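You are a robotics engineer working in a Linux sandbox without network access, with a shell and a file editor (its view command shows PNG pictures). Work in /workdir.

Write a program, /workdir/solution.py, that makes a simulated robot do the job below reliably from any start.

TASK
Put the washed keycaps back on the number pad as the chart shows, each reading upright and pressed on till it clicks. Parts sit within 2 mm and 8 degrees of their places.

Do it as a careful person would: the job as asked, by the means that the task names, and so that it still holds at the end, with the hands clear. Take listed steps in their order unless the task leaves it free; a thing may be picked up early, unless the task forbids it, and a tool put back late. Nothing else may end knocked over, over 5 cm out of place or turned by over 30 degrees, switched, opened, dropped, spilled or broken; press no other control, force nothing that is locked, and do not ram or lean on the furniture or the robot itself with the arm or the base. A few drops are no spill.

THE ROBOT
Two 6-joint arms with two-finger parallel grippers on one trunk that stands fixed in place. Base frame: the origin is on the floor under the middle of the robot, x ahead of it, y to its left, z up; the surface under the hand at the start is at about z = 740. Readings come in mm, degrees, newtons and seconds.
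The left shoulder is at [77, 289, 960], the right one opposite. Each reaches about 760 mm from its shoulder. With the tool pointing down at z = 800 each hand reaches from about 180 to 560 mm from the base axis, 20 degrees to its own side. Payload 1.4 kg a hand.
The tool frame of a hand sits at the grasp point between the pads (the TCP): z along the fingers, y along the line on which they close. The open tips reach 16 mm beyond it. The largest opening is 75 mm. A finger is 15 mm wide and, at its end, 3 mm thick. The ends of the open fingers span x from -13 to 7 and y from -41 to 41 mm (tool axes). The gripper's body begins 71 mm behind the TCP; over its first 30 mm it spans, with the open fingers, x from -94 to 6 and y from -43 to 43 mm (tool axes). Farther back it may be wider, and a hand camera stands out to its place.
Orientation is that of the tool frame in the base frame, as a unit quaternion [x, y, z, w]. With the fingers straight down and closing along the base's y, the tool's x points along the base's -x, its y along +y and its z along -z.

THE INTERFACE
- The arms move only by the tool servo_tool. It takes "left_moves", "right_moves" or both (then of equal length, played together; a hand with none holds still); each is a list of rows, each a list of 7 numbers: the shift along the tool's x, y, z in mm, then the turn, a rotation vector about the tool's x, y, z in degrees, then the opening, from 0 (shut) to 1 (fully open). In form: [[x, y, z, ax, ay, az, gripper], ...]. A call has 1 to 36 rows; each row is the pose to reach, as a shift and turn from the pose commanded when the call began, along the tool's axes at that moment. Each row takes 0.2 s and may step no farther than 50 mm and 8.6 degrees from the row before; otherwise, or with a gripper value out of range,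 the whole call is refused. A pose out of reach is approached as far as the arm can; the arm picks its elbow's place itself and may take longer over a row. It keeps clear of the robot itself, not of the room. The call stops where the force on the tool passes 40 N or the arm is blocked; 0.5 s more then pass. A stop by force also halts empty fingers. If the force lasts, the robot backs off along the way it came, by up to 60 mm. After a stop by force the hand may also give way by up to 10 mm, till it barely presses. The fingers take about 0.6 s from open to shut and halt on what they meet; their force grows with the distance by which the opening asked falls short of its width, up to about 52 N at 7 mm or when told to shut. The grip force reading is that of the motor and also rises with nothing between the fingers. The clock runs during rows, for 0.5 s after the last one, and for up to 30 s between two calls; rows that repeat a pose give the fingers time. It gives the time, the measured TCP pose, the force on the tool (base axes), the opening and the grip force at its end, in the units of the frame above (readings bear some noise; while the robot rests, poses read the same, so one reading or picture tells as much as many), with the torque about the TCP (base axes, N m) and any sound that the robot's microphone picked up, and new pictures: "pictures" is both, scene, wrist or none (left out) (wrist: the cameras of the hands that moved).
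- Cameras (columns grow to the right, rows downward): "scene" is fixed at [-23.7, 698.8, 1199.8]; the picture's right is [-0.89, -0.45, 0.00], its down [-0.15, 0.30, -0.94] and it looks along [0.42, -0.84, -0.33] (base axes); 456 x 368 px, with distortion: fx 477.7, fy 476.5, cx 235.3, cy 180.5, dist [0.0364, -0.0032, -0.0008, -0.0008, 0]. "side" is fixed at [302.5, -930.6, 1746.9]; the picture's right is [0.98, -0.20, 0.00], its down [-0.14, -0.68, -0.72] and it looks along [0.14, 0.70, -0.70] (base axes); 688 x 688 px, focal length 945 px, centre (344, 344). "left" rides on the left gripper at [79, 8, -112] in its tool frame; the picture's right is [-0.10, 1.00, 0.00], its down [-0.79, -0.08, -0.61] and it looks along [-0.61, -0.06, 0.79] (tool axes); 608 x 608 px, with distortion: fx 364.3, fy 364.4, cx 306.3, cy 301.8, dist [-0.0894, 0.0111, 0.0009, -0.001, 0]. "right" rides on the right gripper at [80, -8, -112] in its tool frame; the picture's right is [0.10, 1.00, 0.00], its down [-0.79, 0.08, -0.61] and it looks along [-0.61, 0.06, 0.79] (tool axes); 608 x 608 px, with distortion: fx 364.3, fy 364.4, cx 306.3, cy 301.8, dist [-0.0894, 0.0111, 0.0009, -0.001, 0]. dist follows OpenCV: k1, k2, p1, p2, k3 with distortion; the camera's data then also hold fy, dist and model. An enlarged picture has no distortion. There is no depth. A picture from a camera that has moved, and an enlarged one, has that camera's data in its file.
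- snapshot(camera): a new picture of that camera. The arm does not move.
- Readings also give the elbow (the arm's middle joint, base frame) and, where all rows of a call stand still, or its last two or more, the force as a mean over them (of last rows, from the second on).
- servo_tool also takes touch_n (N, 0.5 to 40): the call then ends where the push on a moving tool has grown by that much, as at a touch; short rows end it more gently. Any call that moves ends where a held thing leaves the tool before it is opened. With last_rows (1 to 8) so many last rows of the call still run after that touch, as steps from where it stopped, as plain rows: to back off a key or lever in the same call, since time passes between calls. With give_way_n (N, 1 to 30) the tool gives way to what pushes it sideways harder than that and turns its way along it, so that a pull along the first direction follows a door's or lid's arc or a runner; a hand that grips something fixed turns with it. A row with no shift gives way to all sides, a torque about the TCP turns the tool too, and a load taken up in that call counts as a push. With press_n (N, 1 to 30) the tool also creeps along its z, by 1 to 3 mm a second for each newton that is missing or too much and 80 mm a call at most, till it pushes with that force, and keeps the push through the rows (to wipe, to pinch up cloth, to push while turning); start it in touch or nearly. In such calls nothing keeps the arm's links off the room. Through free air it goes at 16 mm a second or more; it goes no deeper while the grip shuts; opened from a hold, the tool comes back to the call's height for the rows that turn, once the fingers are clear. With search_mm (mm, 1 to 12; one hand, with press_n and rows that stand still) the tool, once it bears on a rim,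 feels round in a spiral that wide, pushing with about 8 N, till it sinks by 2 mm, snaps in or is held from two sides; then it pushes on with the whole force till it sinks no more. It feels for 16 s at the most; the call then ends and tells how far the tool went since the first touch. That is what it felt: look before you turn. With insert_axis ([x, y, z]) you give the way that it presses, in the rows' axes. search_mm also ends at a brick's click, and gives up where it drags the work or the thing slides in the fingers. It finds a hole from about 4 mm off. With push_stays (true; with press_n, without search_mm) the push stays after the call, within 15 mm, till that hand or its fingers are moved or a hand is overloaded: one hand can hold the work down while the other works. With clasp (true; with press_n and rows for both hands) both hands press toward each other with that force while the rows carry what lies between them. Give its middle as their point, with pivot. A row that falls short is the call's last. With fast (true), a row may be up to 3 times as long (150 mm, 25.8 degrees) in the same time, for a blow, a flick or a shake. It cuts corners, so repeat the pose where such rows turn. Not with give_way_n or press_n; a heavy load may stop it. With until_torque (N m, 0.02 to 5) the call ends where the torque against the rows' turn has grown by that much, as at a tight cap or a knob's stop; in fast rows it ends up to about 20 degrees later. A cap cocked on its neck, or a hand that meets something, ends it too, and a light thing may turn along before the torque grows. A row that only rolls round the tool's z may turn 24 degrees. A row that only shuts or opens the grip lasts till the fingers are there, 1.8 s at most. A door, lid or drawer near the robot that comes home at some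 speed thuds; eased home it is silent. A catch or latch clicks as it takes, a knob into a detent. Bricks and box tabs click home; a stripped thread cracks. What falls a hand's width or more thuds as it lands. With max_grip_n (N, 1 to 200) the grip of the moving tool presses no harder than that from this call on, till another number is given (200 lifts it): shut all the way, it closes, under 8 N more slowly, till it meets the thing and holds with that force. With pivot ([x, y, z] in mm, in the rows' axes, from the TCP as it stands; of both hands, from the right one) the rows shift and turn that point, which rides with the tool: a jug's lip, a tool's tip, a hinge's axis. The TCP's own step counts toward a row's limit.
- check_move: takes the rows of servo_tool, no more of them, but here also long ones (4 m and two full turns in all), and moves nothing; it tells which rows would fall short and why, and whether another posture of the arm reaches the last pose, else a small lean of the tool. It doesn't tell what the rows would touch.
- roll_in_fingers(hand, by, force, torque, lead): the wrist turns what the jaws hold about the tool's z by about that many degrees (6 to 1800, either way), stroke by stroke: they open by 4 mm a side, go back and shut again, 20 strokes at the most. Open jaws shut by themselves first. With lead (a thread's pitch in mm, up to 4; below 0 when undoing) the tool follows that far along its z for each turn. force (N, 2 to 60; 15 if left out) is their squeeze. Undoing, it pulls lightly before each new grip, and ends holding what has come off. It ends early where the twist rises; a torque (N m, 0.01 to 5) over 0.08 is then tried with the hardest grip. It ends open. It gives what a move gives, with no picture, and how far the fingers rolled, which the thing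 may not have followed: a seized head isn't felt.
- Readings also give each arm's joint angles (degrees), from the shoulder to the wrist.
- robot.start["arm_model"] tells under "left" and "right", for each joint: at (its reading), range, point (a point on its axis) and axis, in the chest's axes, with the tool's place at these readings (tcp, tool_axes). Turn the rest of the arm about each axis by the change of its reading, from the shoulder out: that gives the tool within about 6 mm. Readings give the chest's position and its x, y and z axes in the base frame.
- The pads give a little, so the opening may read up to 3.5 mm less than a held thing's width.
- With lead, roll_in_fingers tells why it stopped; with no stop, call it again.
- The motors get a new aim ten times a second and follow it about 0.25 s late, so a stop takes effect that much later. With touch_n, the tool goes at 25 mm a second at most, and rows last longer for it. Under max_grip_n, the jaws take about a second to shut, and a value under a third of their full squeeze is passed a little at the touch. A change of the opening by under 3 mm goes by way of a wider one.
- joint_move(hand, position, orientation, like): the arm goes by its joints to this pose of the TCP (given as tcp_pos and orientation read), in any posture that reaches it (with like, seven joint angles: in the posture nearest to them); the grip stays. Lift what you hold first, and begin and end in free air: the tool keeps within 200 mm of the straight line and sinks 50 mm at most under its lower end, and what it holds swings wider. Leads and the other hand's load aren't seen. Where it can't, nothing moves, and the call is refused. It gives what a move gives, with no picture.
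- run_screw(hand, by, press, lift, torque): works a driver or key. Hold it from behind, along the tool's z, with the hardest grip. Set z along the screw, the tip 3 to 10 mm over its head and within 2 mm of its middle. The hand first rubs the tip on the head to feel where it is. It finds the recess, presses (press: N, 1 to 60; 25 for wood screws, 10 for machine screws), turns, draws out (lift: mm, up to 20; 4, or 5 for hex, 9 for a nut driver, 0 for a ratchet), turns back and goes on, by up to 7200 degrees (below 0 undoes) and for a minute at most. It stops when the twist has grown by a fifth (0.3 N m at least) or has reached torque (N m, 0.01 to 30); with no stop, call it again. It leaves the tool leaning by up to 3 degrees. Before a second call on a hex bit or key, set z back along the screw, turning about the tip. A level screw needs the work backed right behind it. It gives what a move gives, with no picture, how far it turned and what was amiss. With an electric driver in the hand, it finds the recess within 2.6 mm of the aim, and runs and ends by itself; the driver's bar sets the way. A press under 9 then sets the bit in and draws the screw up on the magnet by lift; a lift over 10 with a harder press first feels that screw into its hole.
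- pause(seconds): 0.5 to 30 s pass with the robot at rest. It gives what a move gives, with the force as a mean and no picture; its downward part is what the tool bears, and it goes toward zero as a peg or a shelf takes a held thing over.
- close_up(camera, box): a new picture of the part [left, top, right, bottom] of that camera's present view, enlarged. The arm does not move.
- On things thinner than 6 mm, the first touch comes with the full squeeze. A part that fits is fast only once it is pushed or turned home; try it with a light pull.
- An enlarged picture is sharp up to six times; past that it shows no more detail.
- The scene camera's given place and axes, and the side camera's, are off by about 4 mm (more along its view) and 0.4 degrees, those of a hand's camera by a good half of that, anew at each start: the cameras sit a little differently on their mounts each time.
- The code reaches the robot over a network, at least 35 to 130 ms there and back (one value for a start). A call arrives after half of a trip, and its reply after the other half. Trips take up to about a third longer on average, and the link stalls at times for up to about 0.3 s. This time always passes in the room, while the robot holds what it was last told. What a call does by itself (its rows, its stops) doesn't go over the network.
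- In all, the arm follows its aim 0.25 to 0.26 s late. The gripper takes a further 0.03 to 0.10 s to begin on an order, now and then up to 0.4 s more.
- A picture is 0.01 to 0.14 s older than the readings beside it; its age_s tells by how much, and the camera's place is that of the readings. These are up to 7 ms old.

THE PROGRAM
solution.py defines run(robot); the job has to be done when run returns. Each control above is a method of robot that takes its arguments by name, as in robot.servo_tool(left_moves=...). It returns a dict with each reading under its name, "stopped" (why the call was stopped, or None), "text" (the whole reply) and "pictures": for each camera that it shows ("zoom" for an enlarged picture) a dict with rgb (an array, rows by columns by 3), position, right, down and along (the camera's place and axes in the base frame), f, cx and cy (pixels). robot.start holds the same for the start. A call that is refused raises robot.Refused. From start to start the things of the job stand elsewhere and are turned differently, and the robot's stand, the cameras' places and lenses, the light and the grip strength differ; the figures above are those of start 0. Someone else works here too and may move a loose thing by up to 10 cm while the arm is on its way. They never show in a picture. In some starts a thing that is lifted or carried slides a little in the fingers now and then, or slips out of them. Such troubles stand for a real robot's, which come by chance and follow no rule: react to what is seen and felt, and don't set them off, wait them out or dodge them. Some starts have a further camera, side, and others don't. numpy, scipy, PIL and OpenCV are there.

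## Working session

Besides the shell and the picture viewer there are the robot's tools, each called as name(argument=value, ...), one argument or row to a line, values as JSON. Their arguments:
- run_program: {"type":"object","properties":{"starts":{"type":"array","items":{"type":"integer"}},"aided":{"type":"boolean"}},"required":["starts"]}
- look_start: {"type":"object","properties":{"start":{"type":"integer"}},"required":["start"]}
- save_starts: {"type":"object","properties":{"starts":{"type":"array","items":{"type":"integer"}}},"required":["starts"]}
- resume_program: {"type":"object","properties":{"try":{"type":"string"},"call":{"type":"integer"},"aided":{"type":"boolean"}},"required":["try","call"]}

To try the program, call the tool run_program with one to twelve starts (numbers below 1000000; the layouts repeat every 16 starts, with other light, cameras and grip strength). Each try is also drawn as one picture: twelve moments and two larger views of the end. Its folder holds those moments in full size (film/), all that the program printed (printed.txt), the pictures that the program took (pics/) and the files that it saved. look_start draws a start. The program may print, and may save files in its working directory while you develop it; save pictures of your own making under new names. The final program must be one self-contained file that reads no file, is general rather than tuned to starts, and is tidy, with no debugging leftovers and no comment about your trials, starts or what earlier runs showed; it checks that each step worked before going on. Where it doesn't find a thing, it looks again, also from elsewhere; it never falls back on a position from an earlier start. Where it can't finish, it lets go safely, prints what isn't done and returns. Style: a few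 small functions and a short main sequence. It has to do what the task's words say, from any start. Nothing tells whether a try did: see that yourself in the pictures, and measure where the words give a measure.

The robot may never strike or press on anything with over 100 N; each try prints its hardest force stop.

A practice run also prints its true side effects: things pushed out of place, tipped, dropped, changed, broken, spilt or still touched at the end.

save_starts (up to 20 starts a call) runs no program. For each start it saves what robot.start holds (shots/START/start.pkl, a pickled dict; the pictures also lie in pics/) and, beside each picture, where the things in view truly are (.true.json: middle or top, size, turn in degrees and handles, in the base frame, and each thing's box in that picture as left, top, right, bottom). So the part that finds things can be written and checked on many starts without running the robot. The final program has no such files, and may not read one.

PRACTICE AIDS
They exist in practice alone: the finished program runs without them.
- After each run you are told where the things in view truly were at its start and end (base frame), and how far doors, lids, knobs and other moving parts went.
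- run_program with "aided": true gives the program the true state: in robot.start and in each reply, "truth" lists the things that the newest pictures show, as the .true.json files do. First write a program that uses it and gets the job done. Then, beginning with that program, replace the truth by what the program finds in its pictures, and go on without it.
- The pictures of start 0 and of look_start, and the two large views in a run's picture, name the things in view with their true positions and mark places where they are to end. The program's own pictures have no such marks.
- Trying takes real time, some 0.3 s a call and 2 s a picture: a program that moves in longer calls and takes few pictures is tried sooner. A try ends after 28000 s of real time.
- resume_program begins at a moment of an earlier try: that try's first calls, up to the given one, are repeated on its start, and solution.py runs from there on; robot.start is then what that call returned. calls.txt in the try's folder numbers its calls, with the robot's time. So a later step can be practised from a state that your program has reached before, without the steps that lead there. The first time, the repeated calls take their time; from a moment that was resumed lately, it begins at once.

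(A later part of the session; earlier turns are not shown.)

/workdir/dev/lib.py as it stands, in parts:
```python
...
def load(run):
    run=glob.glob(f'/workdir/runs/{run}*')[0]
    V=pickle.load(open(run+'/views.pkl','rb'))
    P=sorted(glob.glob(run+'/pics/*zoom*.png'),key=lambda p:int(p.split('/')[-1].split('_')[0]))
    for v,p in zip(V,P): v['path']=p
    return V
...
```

View /workdir/v/a.png

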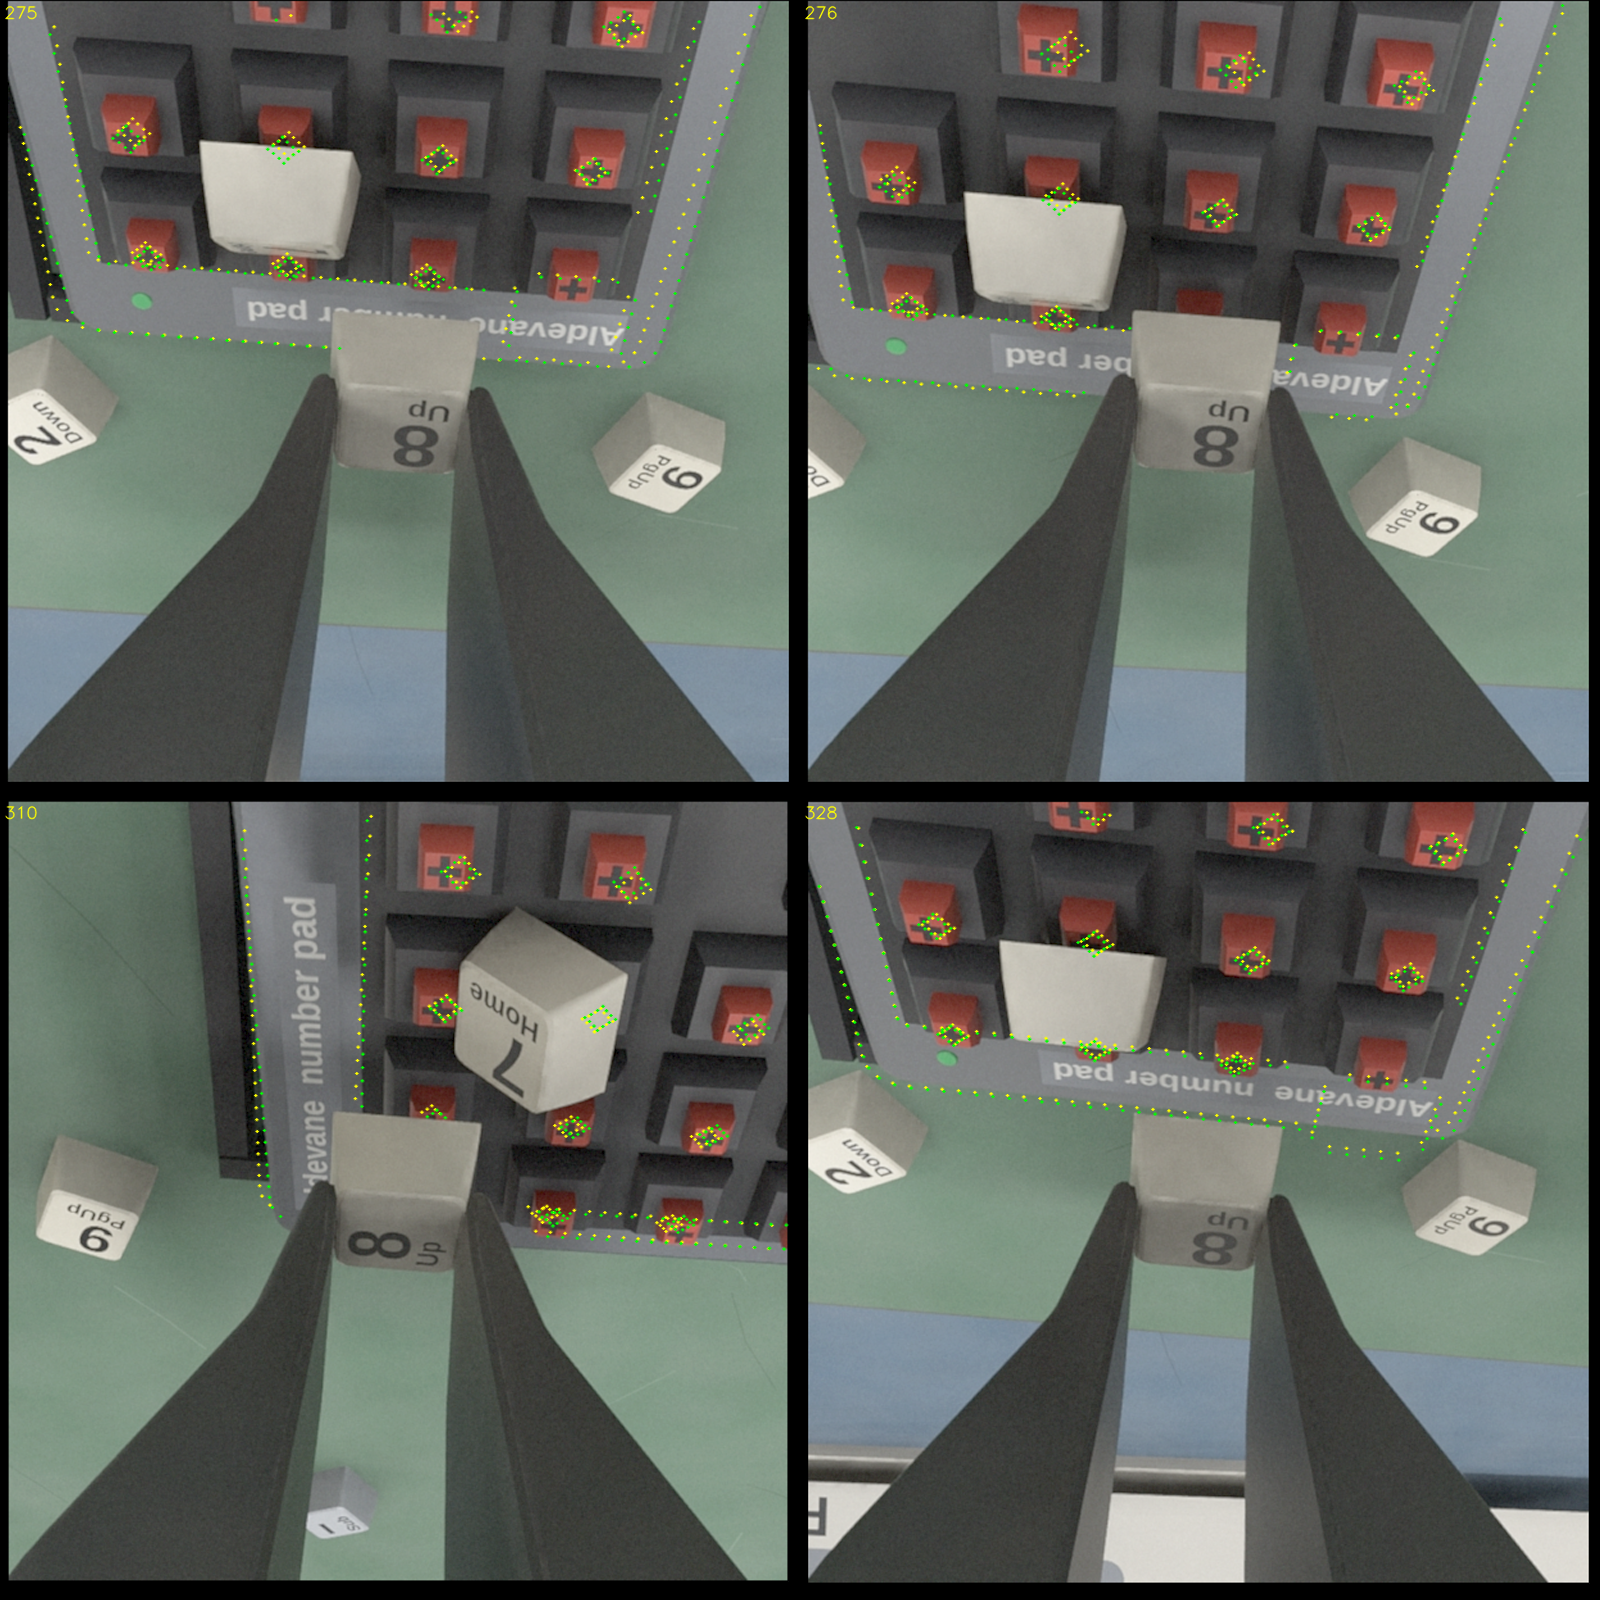

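```bash
cd /workdir && sed -n 100,160p runs/012_start7/log.txt; sed -n 228,310p runs/012_start7/log.txt
```

```text
[65/132] HANDLE 7 [ 474.6  -170.55  752.77] 0 direct ('right', array([28., 10.,  0.]), array([ 16.,  47.,  72.,  58., -10.,  73.]))
[66/135]   cap 7 1.27 [ 0.   -0.59  0.96] [ 0.26 -0.07 -0.07]
[66/135]   err [ 1.16  1.6  23.49]
[67/137]   cap 7 1.24 [ 0.11 -0.61 -0.67] [-0.04 -0.06 -0.14]
[67/137]   err [-1.19  0.09  8.27]
[68/139]   cap 7 1.25 [0.08 0.03 0.24] [ 0.05 -0.02 -0.02]
[68/139]   err [-0.16  0.28  1.64]
[69/141]   cap 7 1.19 [-0.    0.47  0.32] [-0.07  0.08  0.15]
[69/141]   err [1.06 0.61 1.02]
[70/143]   cap 7 1.24 [ 0.04 -0.38 -0.08] [ 0.15  0.01 -0.11]
[70/143]   err [-0.24  0.23 -0.02]
[70/145]   width 15.6
[71/146]   cap 7 1.21 [ 0.05 -0.   -0.06] [ 0.32 -0.07 -0.33]
[71/146]   held [ 2.19 -0.03  6.09]
[72/148]   pad 178 0.7 [474.19 -90.48 772.03   0.26  -0.3  -89.07]
[72/148]   miss [ 3.96  1.83 16.83] [ 0.01 -0.09 -0.52] -0.1 [-0.    0.   -2.65]
[73/150]   pad 174 0.71 [474.3  -90.77 771.93   0.36   0.04 -89.08]
[73/150]   miss [-1.51 -0.16 10.09] [ 0.22 -0.21  0.14] 0.1 [-0.    0.   -2.65]
[74/152]   pad 164 0.72 [474.77 -92.03 771.76   0.54   0.26 -89.38]
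[74/152]   miss [-2.65 -0.62  3.35] [ 0.15 -0.06  0.28] 0.5 [-0.    0.   -2.65]
[75/154]   pad 166 0.78 [475.2  -92.36 771.96   0.55   0.29 -89.34]
[75/154]   miss [-1.07 -1.22  1.52] [-0.41 -0.    0.13] -0.3 [-0.    0.   -2.65]
[76/156]   pad 163 0.79 [475.26 -92.34 772.23   0.58   0.25 -89.39]
[76/156]   miss [-0.83 -0.79  1.28] [-0.14  0.17  0.07] 0.5 [-0.    0.   -2.65]
[77/158]   pad 157 0.74 [474.95 -91.95 771.59   0.51   0.17 -89.28]
[77/158]   miss [-0.26  1.39  5.34] [ 0.1  -0.15  0.02] -0.3 [-0.    0.   -2.65]
[78/160]   pad 156 0.78 [474.64 -91.79 771.66   0.57   0.1  -89.3 ]
[78/160]   miss [0.01 0.78 3.24] [ 0.02 -0.14  0.05] 0.3 [-0.    0.   -2.65]
[79/162]   pad 157 0.78 [474.86 -92.   771.61   0.56   0.16 -89.31]
[79/162]   miss [ 0.1  -0.06 -2.88] [ 0.04 -0.01 -0.28] -0.1 [-0.    0.   -2.65]
[80/166]   pad 207 0.83 [476.31 -93.45 772.19   0.06  -0.04 -89.41]
[80/166]   cap 7 1.25 [-0.33 -0.34  0.27] [-0.13 -0.1   0.01]
[80/168]   press 10 [ 2.41  2.33 -6.36] 5.3
[80/169]   press 15 [ 3.22  2.14 -8.05] 7.7
[80/170]   press 20 [  3.85   2.35 -10.73] 11.7
[80/171]   press 25 [  3.86   2.15 -12.23] 16.0
[80/172]   press 30 [  3.25   2.24 -13.23] 24.7
[80/173]   press 35 [  1.73   1.69 -15.35] 28.1
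[80/174] NOT SEATED 7
[81/176] SEARCH [515.2  -62.47 751.  ] 6 337
[82/178] SEARCH [ 456.02 -123.28  751.  ] 11 295
[83/180] find [513.12 -56.49 767.  ] ('7', array([503.83, -63.48, 774.39]), 0) 1.41
[84/182]   pad 204 0.83 [476.36 -93.19 771.6    0.07   0.04 -89.3 ]
[84/182]   cap 7 1.25 [-0.39  0.01  0.25] [-0.23 -0.13  0.33]
[84/184]   press 10 [ 1.31  1.52 -8.8 ] 2.8
[84/185]   press 15 [  2.31   1.73 -10.19] 6.9
[84/186]   press 20 [  2.41   1.83 -12.29] 10.6
[84/187]   press 25 [  2.55   1.74 -15.87] 11.7
[84/188]   press 30 [  2.66   1.44 -17.77] 17.4
[84/189]   press 35 [  2.68   1.57 -21.15] 19.9
[84/190] NOT SEATED 7
[84/190] HANDLE 7 [503.83 -63.48 774.39] 0 shift ('right', array([28., 10.,  0.]), array([27., 63., 37., 71., -5., 26.]))
[85/192]   cap None 0.46 [ -0.18   0.16 -11.34] [ 9.35 -1.78 -1.94]
[85/192] PICK: cap changed
[86/194] SEARCH [515.2  -62.47 751.  ] 6 337
[87/196] SEARCH [ 456.02 -123.28  751.  ] 11 296
[88/198] find [513.12 -56.49 767.  ] (None, array([517.23, -67.6 , 767.16]), 57) 0.66
[89/200] find [513.12 -56.49 767.  ] (None, array([516.84, -66.55, 768.67]), 58) 0.63
[89/200] HANDLE None [516.84 -66.55 768.67] 58 shift ('right', array([28., 25.,  0.]), array([ 32.,  59.,  49.,  58., -23.,  33.]))
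[90/202]   cap None 0.12 [11.27 -5.92 -4.34] [-2.46 -1.35 -8.02]
[90/202] PICK: cap changed
[144/316] HANDLE 7 [ 321.06 -129.31  753.15] 0 direct ('right', array([28., 10.,  0.]), array([ 35.,  26., 110.,  38.,   8., -54.]))
[145/318]   cap 7 1.26 [-0.66  1.88 -0.13] [ 0.03  0.34 -0.32]
[145/318]   err [ 0.27 -3.68 24.28]
[146/320]   cap 7 1.27 [-0.34  0.47  0.18] [0.13 0.07 0.14]
[146/320]   err [0.63 0.22 8.41]
[147/322]   cap 7 1.22 [ 0.29 -0.09 -0.51] [-0.03  0.02 -0.12]
[147/322]   err [-0.35  0.4   1.55]
[148/324]   cap 7 1.21 [ 0.45 -0.95  0.34] [ 0.11 -0.12 -0.23]
[148/324]   err [-1.1   1.16 -0.01]
[148/326]   width 15.8
[149/327]   cap 7 1.23 [-0.01  0.41  0.11] [ 0.27 -0.08 -0.54]
[149/327]   held [ 3.19 -0.03  5.74]
[150/329]   pad 189 0.81 [475.67 -92.71 771.65   0.4    0.06 -89.37]
[150/329]   miss [ 1.45  0.46 17.39] [-0.18 -0.71 -0.33] -0.6 [-0.    0.   -2.65]
[151/331]   pad 164 0.75 [475.31 -92.37 771.76   0.34   0.09 -89.38]
[151/331]   miss [-0.14  1.26  8.87] [-0.16  0.2   0.1 ] 0.9 [-0.    0.   -2.65]
[152/333]   pad 156 0.77 [475.4  -92.58 771.5    0.48   0.2  -89.48]
[152/333]   miss [0.13 0.88 3.06] [-0.02  0.03  0.1 ] 0.2 [-0.    0.   -2.65]
[153/335]   pad 157 0.8 [474.8  -91.72 771.64   0.57   0.39 -89.3 ]
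[153/335]   miss [ 0.3   0.2  -2.84] [-0.02 -0.07  0.09] 2.8 [-0.    0.   -2.65]
[154/339]   pad 205 0.84 [476.73 -93.42 772.25   0.09  -0.13 -89.59]
[154/339]   cap 7 1.23 [-0.35 -0.18  0.28] [-0.21 -0.1  -0.92]
[154/341]   press 10 [ 3.18  1.51 -5.09] 7.2
[154/342]   press 15 [ 3.21  1.71 -6.88] 8.1
[154/343]   press 20 [ 3.55  2.26 -9.74] 11.5
[154/344]   press 25 [  3.45   2.26 -11.84] 14.5
[154/345]   press 30 [  3.32   2.53 -13.25] 23.5
[154/346]   press 35 [  2.45   2.05 -14.94] 28.1
[154/347]    reply: ['heard: snap'] snap
[154/347] SEATED 7
[154/347] HANDLE 8 [388.64 -30.13 752.93] 0 direct ('right', array([28., -5.,  0.]), array([36., 59., 51., 74.,  2., 25.]))
[154/348]    reply: ['heard: pop'] pop
[155/349]   cap 8 1.26 [-1.86  0.68  1.58] [-0.15  0.4   0.01]
[155/349]   err [ 4.42 -1.04 24.81]
[156/351]   cap 8 1.22 [-0.45  0.91  0.33] [-0.06 -0.1   0.09]
[156/351]   err [ 0.84 -0.84  7.29]
[157/353]   cap 8 1.18 [ 0.32 -0.66 -0.09] [ 0.01  0.11 -0.22]
[157/353]   err [-0.07 -0.23  0.89]
[158/355]   cap 8 1.21 [ 0.4  -0.39  0.06] [-0.   -0.07 -0.07]
[158/355]   err [-0.38  0.85  0.43]
[158/357]   width 15.8
[159/358]   cap 8 1.22 [-0.45 -0.07  0.57] [0.31 0.22 0.23]
[159/358]   held [-1.99  0.01  5.25]
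[160/360]   pad 219 0.78 [475.14 -94.04 771.19  -0.28   0.43 -89.12]
[160/360]   miss [-2.   0.4 19.6] [ 0.77 -0.06  0.35] 1.1 [-0.   -0.   -2.65]
[161/362]   pad 216 0.78 [475.24 -94.02 771.21  -0.3    0.43 -89.08]
[161/362]   miss [0.18 0.48 9.3 ] [ 0.12  0.14 -0.23] 0.1 [-0.   -0.   -2.65]
[162/364]   pad 217 0.8 [475.09 -93.83 771.25  -0.33   0.26 -89.01]
[162/364]   miss [0.49 0.05 3.73] [-0.38  0.03 -0.28] -0.1 [-0.   -0.   -2.65]
[163/366]   pad 204 0.82 [475.07 -93.63 771.17  -0.34   0.27 -89.04]
[163/366]   miss [-0.07 -0.01 -2.66] [0.15 0.5  0.14] 3.2 [-0.   -0.   -2.65]
[164/370]   pad 252 0.76 [475.87 -91.05 771.91   0.19  -0.19 -88.82]
[164/370]   cap 8 1.24 [-0.34 -0.26  0.31] [-0.28 -0.17  0.25]
[164/372]   press 10 [ 1.81  0.38 -3.62] 8.7
[164/373]   press 15 [ 1.71  0.28 -4.92] 14.0
[164/374]    reply: ['heard: snap'] snap
[164/374]   press 20 [ 1.41  0.37 -6.81] 19.1
[164/375]    reply: ['heard: pop', 'stopped in row 5 (right hand): the held thing left the tool; the commanded pose is now the measured one'] pop
[164/375] SEATED 8
[165/377]   pad 249 0.81 [476.4  -92.47 771.5    0.2   -0.06 -89.14]
[165/377]   cap 8 1.24 [-0.35 -0.24 -1.02] [-0.3  -0.17  1.73]
[165/379]   press 10 [ 3.75  3.32 -2.63] 5.1
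[165/380]    reply: ['heard: snap'] snap
[166/382]   pad 211 0.77 [476.13 -91.58 772.27   0.17  -0.13 -89.  ]
[166/382]   cap 7 1.25 [-0.32 -0.21  0.26] [-0.12 -0.08  3.55]
[166/384]   press 10 [ 4.36  2.34 -5.  ] 6.4
[166/385]   press 15 [ 5.29  1.99 -7.08] 7.7
[166/386] HANDLE 9 [560.2  -29.46 754.22] 0 direct ('right', array([28., 30.,  0.]), array([ 25.,  65.,  39.,  53.,  21., -41.]))
[167/388]   cap 9 1.26 [-0.81 -0.47  0.8 ] [ 0.01  0.11 -0.56]
[167/388]   err [ 0.38  0.66 24.11]
[168/390]   cap 9 1.25 [ 0.11  0.17 -0.16] [-0.02 -0.03 -0.  ]
[168/390]   err [ 0.05 -0.13  8.53]
[169/392]   cap 9 1.25 [-2.36  2.39 -0.71] [-0.11  0.11  0.41]
[169/392]   err [ 5.46 -2.56  7.13]
[170/394]   cap 9 1.26 [-0.49  0.89 -0.78] [-0.02 -0.07 -0.  ]
[170/394]   err [ 7.24 -3.    5.95]
[171/396]   cap 9 1.25 [-0.42  0.22 -0.72] [-0.08  0.06 -0.01]
[171/396]   err [ 7.25 -3.    5.77]
[171/399]   width 0.0
[172/401] SEARCH [574.79 -31.65 751.  ] 5 348
[173/402] find [541.36 -10.71 753.  ] ('7', array([537.77, -15.66, 758.31]), 99) 1.37
[174/403] find [559.76 -30.21 753.  ] ('9', array([559.43, -30.01, 755.23]), 0) 1.43
[174/403] HANDLE 7 [537.77 -15.66 758.31] 99 shift ('right', array([29., 40., 25.]), array([ 23.,  63.,  44.,  54.,  36., -61.]))
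```

```bash
cd /workdir && for s in 5 8 14 17 18 19 22; do echo == $s; grep -n 'HANDLE\|SEATED\|NO PAD\|SLID\|BLOCKED\|heard\|press ' runs/012_start$s/log.txt | cut -c1-110 | head -24; done; sed -n '/def press/,/def seat/p' src_011/g_act.py;  diff src_011/d_hand.py src/d_hand.py
```

```text
== 5
53:[40/72] HANDLE 4 [541.3  -99.22 749.33] 41 shift ('right', array([28., 20.,  0.]), array([23., 58., 53., 49
59:[44/79] HANDLE 7 [532.01 216.44 752.88] 0 direct ('left', array([28.,  5.,  0.]), array([-13.,  59.,  50., 
81:[54/105]   press 10 [ 0.39 -0.07 -6.48] 4.0
82:[54/106]    reply: ['heard: snap'] snap
83:[54/106]   press 15 [ 0.1   0.24 -8.28] 10.5
84:[54/107]    reply: ['heard: pop'] pop
85:[54/107] SEATED 7
88:[55/111]   press 10 [-0.5  -0.05 -7.66] 4.7
89:[55/112]    reply: ['heard: snap'] snap
90:[55/112]   press 15 [-0.4   0.34 -9.96] 9.1
91:[55/113]    reply: ['heard: pop'] pop
92:[55/113] HANDLE 8 [237.52 115.84 754.32] 0 direct ('right', array([28., 15.,  0.]), array([ 67.,  48.,  72.
104:[60/125] NO PAD
108:[62/134]    reply: ['heard: thud'] thud
115:[65/139] UNSEATED 7
116:[65/139] HANDLE 8 [ 319.04 -111.42  752.74] 0 direct ('right', array([28.,  5.,  0.]), array([ 40.,  30., 
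131:[72/155] NO PAD
135:[74/162] HANDLE 8 [ 321.73 -114.75  752.89] 0 direct ('left', array([28.,  5.,  0.]), array([-55.,  64.,  
154:[83/182] NO PAD
158:[85/189] HANDLE 8 [287.27  90.96 753.15] 0 direct ('right', array([28.,  0.,  0.]), array([55., 57., 55., 
171:[91/203] NO PAD
175:[93/210] HANDLE 8 [ 320.57 -107.03  753.4 ] 0 direct ('right', array([28.,  0.,  0.]), array([ 42.,  33., 
188:[99/223] NO PAD
192:[101/230] HANDLE 8 [ 320.83 -111.94  752.94] 0 direct ('right', array([28., 15.,  0.]), array([ 36.,  25.,
== 8
53:[40/67] HANDLE None [ 602.62 -178.94  750.67] 45 shift ('right', array([28., 30.,  0.]), array([ 16.,  61.,
70:[48/87] HANDLE . [ 506.32 -261.73  753.18] 39 shift ('right', array([28., 20.,  0.]), array([-4., 40., 91.,
84:[55/104] HANDLE 7 [605.74 109.71 754.17] 0 shift ('left', array([28., 35.,  0.]), array([-16.,  60.,  52., 
99:[62/124] HANDLE 7 [310.43 -21.98 753.73] 0 direct ('right', array([28., 25.,  0.]), array([ 48.,  27., 111.
116:[70/141] SLID
120:[72/148] HANDLE 7 [ 297.74 -142.88  753.08] 1 direct ('right', array([28., 30.,  0.]), array([ 31.,  12., 
135:[79/163] SLID
139:[81/170] HANDLE 7 [ 298.4  -141.04  753.81] 1 direct ('right', array([28., 25.,  0.]), array([ 32.,  14., 
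171:[96/205]    reply: ['heard: snap'] snap
172:[96/205]   press 10 [-1.41 -0.79 -6.32] 6.0
173:[96/206]    reply: ['heard: pop'] pop
174:[96/206] SEATED 7
181:[99/212] UNSEATED 7
182:[99/212] HANDLE 8 [581.01 191.17 752.31] 0 shift ('left', array([28., 25.,  0.]), array([ -9.,  62.,  45.,
199:[107/234] HANDLE 8 [310.21 -22.59 753.93] 0 direct ('right', array([28., 25.,  0.]), array([ 48.,  27., 11
223:[118/261]   press 10 [ 1.23  0.58 -9.  ] 1.6
224:[118/262]   press 15 [  1.31   0.28 -10.09] 6.9
225:[118/263]    reply: ['heard: snap'] snap
226:[118/263]   press 20 [  1.49  -0.02 -12.09] 9.7
227:[118/264]    reply: ['heard: pop'] pop
228:[118/264] SEATED 8
235:[121/270] UNSEATED 8
236:[121/270] HANDLE 9 [360.03  29.32 753.5 ] 0 direct ('right', array([28., 20.,  0.]), array([ 46.,  43.,  8
261:[133/295] SLID
== 14
57:[44/76] HANDLE - [585.39  63.8  750.83] 31 shift ('left', array([28., 35.,  0.]), array([-23.,  58.,  59., 
72:[51/95] HANDLE None [590.31 -10.55 750.03] 99 shift ('right', array([28., 40.,  0.]), array([31., 61., 54.,
92:[64/125] HANDLE = [576.7  157.01 750.42] 23 shift ('left', array([28., 30.,  0.]), array([ -8.,  61.,  50.,
109:[72/146] HANDLE None [249.33 -99.25 755.89] 100 shift ('right', array([ 28., -30.,   0.]), array([29., 46.
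124:[79/165] HANDLE 7 [267.59  17.54 753.43] 0 direct ('right', array([28., 10.,  0.]), array([ 57.,  37.,  90
150:[91/194]    reply: ['heard: snap'] snap
151:[91/194]   press 10 [-0.83  0.52 -5.43] 8.6
153:[91/195] SEATED 7
154:[91/195] HANDLE 8 [234.35 -60.   753.45] 0 direct ('right', array([28.,  5.,  0.]), array([ 56.,  27., 109
169:[98/210] NO PAD
173:[100/217] HANDLE 8 [302.83 -72.66 753.82] 0 direct ('right', array([28.,  5.,  0.]), array([ 40.,  32., 10
186:[106/230] SLID
190:[108/237] HANDLE 8 [297.79 -70.55 754.07] 0 direct ('right', array([28., 10.,  0.]), array([ 42.,  29., 10
207:[116/254] NO PAD
211:[118/261] HANDLE 8 [298.16 -69.78 753.89] 0 direct ('right', array([28., 15.,  0.]), array([ 44.,  27., 10
226:[125/276] NO PAD
230:[127/283] HANDLE 8 [299.52 -69.53 753.47] 0 direct ('right', array([28., 15.,  0.]), array([ 44.,  27., 10
243:[133/296] NO PAD
247:[135/303] HANDLE 8 [302.58 -74.58 753.47] 0 direct ('right', array([28.,  5.,  0.]), array([ 46.,  32., 10
262:[142/318] NO PAD
266:[144/325] HANDLE 8 [302.54 -72.78 753.7 ] 0 direct ('right', array([28., 10.,  0.]), array([ 45.,  30., 10
283:[152/342] NO PAD
287:[154/349] HANDLE 8 [304.17 -73.44 753.62] 0 direct ('right', array([28., 15.,  0.]), array([ 43.,  27., 10
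302:[161/364] NO PAD
== 17
51:[38/67] HANDLE 7 [329.77 149.36 753.35] 0 direct ('left', array([28.,  5.,  0.]), array([-34.,  28., 108., 
80:[58/110] HANDLE None [513.47 126.61 764.66] 127 shift ('left', array([28., 45.,  2.]), array([-19.,  36., 1
99:[75/144] HANDLE None [512.96 128.92 764.25] 56 shift ('left', array([32.,  5., 23.]), array([-19.,  63.,  3
107:[81/156] HANDLE None [514.01 126.94 764.01] 127 shift ('left', array([28., 25.,  7.]), array([-18.,  43., 
146:[118/230] HANDLE 7 [451.49 108.92 776.5 ] 84 shift ('left', array([35., 45., 44.]), array([-14.,  39.,  89
161:[125/248] HANDLE 7 [362.25 166.76 753.63] 0 direct ('left', array([28.,  5.,  0.]), array([-29.,  29., 105
197:[142/287]   press 10 [ 1.17 -0.86 -6.99] 3.3
198:[142/288]    reply: ['heard: snap'] snap
199:[142/288]   press 15 [ 1.65 -0.69 -9.39] 9.6
200:[142/289]    reply: ['heard: pop'] pop
201:[142/289] SEATED 7
208:[145/295] UNSEATED 7
209:[145/295] HANDLE 8 [309.59 275.14 752.91] 0 direct ('left', array([28.,  5.,  0.]), array([ -7.,  20., 120
232:[156/318] SLID
236:[158/325] HANDLE 8 [361.69 167.06 753.75] 0 direct ('left', array([28.,  0.,  0.]), array([ -16.,   28.,  
256:[168/347] HANDLE None [479.23 102.47 774.46] 151 shift ('left', array([ 28., -25.,   1.]), array([ -11.,  
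272:[176/368] HANDLE None [330.9  -26.98 755.89] 99 shift ('right', array([29., 50., 12.]), array([ 31.,  29.,
278:[180/375] HANDLE None [330.58 -26.49 755.83] 99 shift ('right', array([28., 40.,  3.]), array([ 38.,  26.,
284:[184/382] HANDLE None [329.77 -25.68 755.7 ] 99 shift ('right', array([28., 45.,  0.]), array([ 36.,  26.,
291:[189/390] HANDLE None [331.03 -27.3  755.64] 99 shift ('right', array([29., 50., 12.]), array([ 31.,  29.,
297:[193/397] HANDLE None [331.15 -27.37 756.19] 99 shift ('right', array([28., 45.,  3.]), array([ 36.,  26.,
303:[197/404] HANDLE None [330.92 -26.92 755.39] 99 shift ('right', array([28., 50.,  0.]), array([ 34.,  28.,
309:[201/411] HANDLE 9 [493.29 293.64 753.45] 0 direct ('left', array([28., 10.,  0.]), array([  1.,  47.,  72
335:[213/441]   press 10 [ 2.69 -0.46 -5.49] 5.9
== 18
50:[37/63] HANDLE 7 [ 302.02 -133.21  753.42] 0 direct ('left', array([28.,  5.,  0.]), array([-64.,  65.,  37
80:[51/96]   press 10 [ 2.66 -0.2  -7.54] 4.0
81:[51/97]    reply: ['heard: snap'] snap
82:[51/97]   press 15 [ 2.17 -1.07 -9.72] 9.4
83:[51/98]    reply: ['heard: pop', 'stopped in row 5 (left hand): the held thing left the tool; the commanded
84:[51/98] SEATED 7
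87:[52/102]   press 10 [ 3.22 -1.55 -7.81] 4.8
88:[52/103]   press 15 [ 3.32 -1.35 -9.11] 6.4
89:[52/104]   press 20 [  3.42  -2.19 -13.09] 9.1
90:[52/105]   press 25 [  3.64  -1.52 -15.09] 16.7
91:[52/106]   press 30 [  2.93  -2.01 -16.38] 24.0
92:[52/107]   press 35 [  1.32  -1.16 -18.34] 28.8
93:[52/108] HANDLE 8 [259.91 -56.72 753.73] 0 direct ('left', array([28.,  5.,  0.]), array([-65.,  43.,  81.,
116:[63/131] NO PAD
121:[66/140] HANDLE None [426.03 134.55 752.79] 180 shift ('left', array([ 28., -30.,   0.]), array([ -9.,  64
127:[70/147] HANDLE None [414.94 192.48 752.28] 180 shift ('left', array([ 28., -30.,   1.]), array([ -2.,  62
143:[78/167] HANDLE None [308.29  76.69 752.98] 0 shift ('right', array([28.,  0.,  0.]), array([52., 57., 55.
161:[87/191] HANDLE None [ 321.84 -122.44  752.36] 0 shift ('left', array([28., 15.,  0.]), array([-58.,  59.,
176:[94/210] HANDLE 8 [ 322.52 -119.27  752.79] 0 direct ('left', array([28.,  5.,  0.]), array([-55.,  66.,  
191:[101/226] NO PAD
196:[104/235] HANDLE None [314.95  45.33 753.03] 179 shift ('left', array([28., 50.,  0.]), array([-30.,  27.,
204:[109/244] HANDLE None [317.3   44.35 747.92] 176 shift ('left', array([ 32., -15.,  33.]), array([-39.,  5
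223:[118/267] HANDLE None [310.41  75.94 755.89] 99 shift ('right', array([28., 50.,  7.]), array([ 47.,  36.,
231:[123/278] HANDLE None [310.05  76.04 755.93] 99 shift ('right', array([28., 50.,  7.]), array([ 47.,  36.,
== 19
48:[37/65] HANDLE 7 [ 356.81 -200.85  754.02] 0 direct ('right', array([28., 25.,  0.]), array([ 25.,  28., 10
53:[40/71] HANDLE 7 [ 313.88 -141.1   752.38] 0 direct ('left', array([28.,  5.,  0.]), array([-63.,  66.,  37
77:[51/99]   press 10 [ 3.99 -1.08 -5.34] 6.9
78:[51/100]    reply: ['heard: snap'] snap
79:[51/100]   press 15 [ 3.68 -1.57 -7.58] 10.3
80:[51/101]    reply: ['heard: pop', 'stopped in row 6 (left hand): the held thing left the tool; the commande
81:[51/101] SEATED 7
88:[54/107] UNSEATED 7
89:[54/107] HANDLE 8 [250.64  85.07 753.37] 0 direct ('left', array([28.,  0.,  0.]), array([-46.,  30., 105.,
102:[60/120] SLID
106:[62/127] HANDLE 8 [313.38  74.13 754.2 ] 0 direct ('left', array([28., 15.,  0.]), array([-41.,  28., 106.
130:[73/154]   press 10 [-0.82  0.36 -5.42] 9.3
131:[73/155]    reply: ['heard: snap'] snap
132:[73/155]   press 15 [-1.05  0.57 -7.21] 12.5
133:[73/156]    reply: ['heard: pop'] pop
134:[73/156] SEATED 8
137:[74/160]    reply: ['heard: snap'] snap
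138:[74/160]   press 10 [-0.5   0.64 -5.89] 5.2
139:[74/161]    reply: ['heard: pop'] pop
140:[74/161] HANDLE 9 [286.64 147.03 752.49] 0 direct ('left', array([28., 15.,  0.]), array([-34.,  17., 124.
170:[88/194]    reply: ['heard: snap'] snap
171:[88/194]   press 10 [-0.12  0.91 -2.7 ] 10.7
172:[88/195] SEATED 9
175:[89/199]   press 10 [ 7.67 -7.63 -7.36] 2.1
== 22
49:[36/64] HANDLE 7 [316.42 135.14 753.76] 0 direct ('left', array([28.,  5.,  0.]), array([-29.,  28., 107., 
71:[46/89]    reply: ['heard: snap'] snap
72:[46/89]   press 10 [ 0.53  0.03 -5.77] 7.0
73:[46/90]    reply: ['heard: pop', 'stopped in row 5 (left hand): the held thing left the tool; the commanded
74:[46/90] SEATED 7
77:[47/94]   press 10 [-0.29  0.37 -5.61] 5.9
78:[47/95]    reply: ['heard: snap'] snap
79:[47/95]   press 15 [-0.48  0.5  -7.3 ] 11.9
80:[47/96]    reply: ['heard: pop'] pop
81:[47/96] HANDLE 8 [303.37 -41.76 754.06] 0 direct ('left', array([28.,  5.,  0.]), array([-58.,  44.,  78., 
98:[55/113] SLID
104:[58/124]    reply: ['heard: snap'] snap
105:[58/124]   press 10 [ 0.52 -0.03 -6.64] 6.9
106:[58/125]    reply: ['heard: pop'] pop
107:[58/125] HANDLE 8 [308.55 111.57 753.32] 0 direct ('left', array([28.,  5.,  0.]), array([-34.,  29., 105.
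141:[74/162]   press 10 [ 4.6  -2.6  -5.76] 7.5
142:[74/163] NOT SEATED 8
153:[81/177] UNSEATED 7
154:[81/177] HANDLE None [425.42  28.21 769.23] 99 shift ('left', array([28., -5.,  0.]), array([-33.,  67.,  
169:[88/195] HANDLE 7 [364.34 142.55 752.48] 0 direct ('left', array([28.,  5.,  0.]), array([-25.,  35.,  96.
197:[101/226]    reply: ['heard: snap'] snap
198:[101/226]   press 10 [ 0.56 -0.38 -5.91] 6.7
200:[101/227] SEATED 7
201:[101/227] HANDLE 9 [459.36  14.16 754.13] 0 direct ('right', array([28.,  5.,  0.]), array([35., 66., 35.,
def press(hand, cap):
    """Push a cap home with the shut fingertips. Tells if it clicked or was firmly on already."""
    heading = np.degrees(np.arctan2(-hand.pose[0, 1], hand.pose[1, 1]))
    pitch = np.degrees(np.arcsin(-hand.pose[2, 0]))
    top = frame(apply(cap.pose, (0, 0, CAP_HEIGHT))) @ pointing(heading, pitch) @ shift(-np.clip(pitch / 2, -4, 4))
    hand.opening, clicks, pushed = 3, hand.clicks, 0
    hand.glide(shift(z=6) @ top)
    while hand.clicks <= clicks and hand.push < MOST_PRESS_N and pushed < 40:
        hand.glide(shift(z=-5) @ hand.pose if pushed else shift(z=-10) @ top, 2.5)
        pushed += 5 if pushed else 10
        log('  press', pushed, (hand.pose - top)[:3, 3], hand.push)
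    done = hand.clicks > clicks or hand.push >= MOST_PRESS_N
    hand.glide(shift(z=pushed + 15) @ hand.pose, 10)
    return done


def fasten(bench, hand, pad, key):
    """See that a cap sits upright on its own stem, and press it on."""
    bench.seated = [other for other in bench.seated if other != key]
    place = cap_on(pad, key, RESTING_Z)
    cap = watch(hand, place, 4, [cap_on(pad, other) for other in bench.seated])
    if cap and cap.key == key and norm(cap.middle - place.middle) < 4 and angle(inv(place.pose) @ cap.pose) < 12:
        bench.seated += [key] * press(hand, place)
    log('SEATED' if key in bench.seated else 'NOT SEATED', key)
    bench.map_heights()


def seat(bench, hand, held):
6c6
<     def __init__(self, robot, name):
---
>     def __init__(self, robot, name, sounds):
8c8
<         self.offsets, self.opening, self.clicks = np.zeros(6), FULL_OPENING, 0
---
>         self.offsets, self.opening, self.sounds = np.zeros(6), FULL_OPENING, sounds
65,66c65
<         heard = str(self.reply.get("heard"))
<         self.clicks += heard.count("snap") + heard.count("click") - heard.count("pop")
---
>         self.sounds.update(re.findall("snap|pop", str(self.reply.get("heard"))))
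```

```bash
cd /workdir && python - <<'E'
import pickle,numpy as np
np.set_printoptions(precision=1,suppress=True)
for run,a,b in (('012_start22',84,97),('012_start7',162,176),('012_start5',100,114)):
    M=pickle.load(open(f'runs/{run}/moves.pkl','rb'))
    for m in M:
        if a<=m['call']<=b: print(run,m['call'],m['n'],round(m['time'],1),m['after'][:3,3],'w',m['width'],'open',round(m['opening'],1),'push',m['push'])
E
sed -n 84,97p runs/012_start22/calls.txt | cut -c1-300
```

```text
012_start22 84 2 128.1 [401.9  31.6 772.6] w 20.0 open 20.4 push -0.8
012_start22 85 6 129.9 [402.5  31.1 794.3] w 20.0 open 20.4 push 0.0
012_start22 86 9 132.3 [401.3  35.3 809.8] w 74.8 open 75.0 push -0.3
012_start22 88 9 134.8 [403.7  28.3 787.5] w 41.9 open 3 push -0.7
012_start22 89 9 137.2 [404.9  29.4 774.8] w 21.1 open 3 push 7.0
012_start22 90 5 138.6 [404.1  28.7 793.3] w 9.5 open 3 push -0.6
012_start22 91 3 139.8 [401.7  33.2 808.5] w 74.5 open 75.0 push -0.3
012_start22 93 8 142.3 [404.   31.5 786.2] w 41.6 open 3 push 0.8
012_start22 94 9 144.6 [405.   31.  775.2] w 21.3 open 3 push 5.9
012_start22 95 4 145.9 [404.8  31.1 773.5] w 21.3 open 3 push 11.9
012_start22 96 5 147.5 [404.7  30.7 794.5] w 21.3 open 3 push 0.4
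012_start22 97 23 152.9 [299.5 -34.3 779.3] w 40.2 open 40.0 push -0.5
012_start7 163 2 271.6 [501.2 -72.2 774.3] w 20.5 open 20.1 push 0.5
012_start7 164 6 273.4 [501.7 -72.8 795.9] w 20.5 open 20.1 push -0.1
012_start7 165 13 276.7 [494.1 -76.4 804.8] w 74.5 open 75.0 push 0.1
012_start7 167 8 279.2 [508.8 -71.1 787.7] w 41.4 open 3 push -0.6
012_start7 168 9 281.6 [510.1 -68.5 773.8] w 16.5 open 3 push 5.3
012_start7 169 4 283.0 [510.9 -68.7 772.1] w 16.3 open 3 push 7.7
012_start7 170 4 284.4 [511.5 -68.5 769.5] w 16.3 open 3 push 11.7
012_start7 171 4 285.8 [511.5 -68.7 768. ] w 16.3 open 3 push 16.0
012_start7 172 4 287.1 [510.9 -68.6 767. ] w 16.3 open 3 push 24.7
012_start7 173 4 288.5 [509.4 -69.2 764.8] w 16.3 open 3 push 28.1
012_start7 174 8 290.7 [507.1 -69.7 791. ] w 16.1 open 3 push -1.6
012_start7 175 7 292.8 [474.  -86.9 918.1] w 74.7 open 75.0 push 0.2
012_start5 100 2 160.8 [407.1  33.6 774.8] w 19.6 open 20.1 push 0.8
012_start5 101 6 162.6 [406.3  35.  794.9] w 19.6 open 20.1 push -0.8
012_start5 102 9 165.0 [401.   35.2 808.8] w 75.0 open 75.0 push 0.5
012_start5 104 8 167.3 [406.5  29.7 785.9] w 45.0 open 3 push 0.2
012_start5 105 9 169.6 [405.5  30.5 773.8] w 22.2 open 3 push 4.0
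012_start5 106 5 171.2 [405.2  30.8 772. ] w 22.2 open 3 push 10.5
012_start5 107 5 172.7 [405.1  29.6 792.8] w 21.7 open 3 push -0.5
012_start5 108 3 174.0 [402.4  34.  810.7] w 74.9 open 75.0 push -0.5
012_start5 110 8 176.2 [405.5  33.7 791.5] w 44.9 open 3 push -0.3
012_start5 111 9 178.6 [406.7  31.7 776.6] w 23.1 open 3 push 4.7
012_start5 112 5 180.2 [406.8  32.1 774.3] w 23.1 open 3 push 9.1
012_start5 113 5 181.7 [407.5  31.3 796.3] w 23.1 open 3 push -0.1
012_start5 114 20 186.4 [259.6 425.6 935. ] w 23.1 open 3 push 0.3
84 128.1 s servo_tool
85 129.9 s servo_tool
86 132.3 s servo_tool
87 132.3 s close_up
88 134.8 s servo_tool
89 137.2 s servo_tool
90 138.6 s servo_tool
91 139.8 s servo_tool
92 139.8 s close_up
93 142.3 s servo_tool
94 144.6 s servo_tool
95 145.9 s servo_tool
96 147.5 s servo_tool
97 152.9 s servo_tool
```

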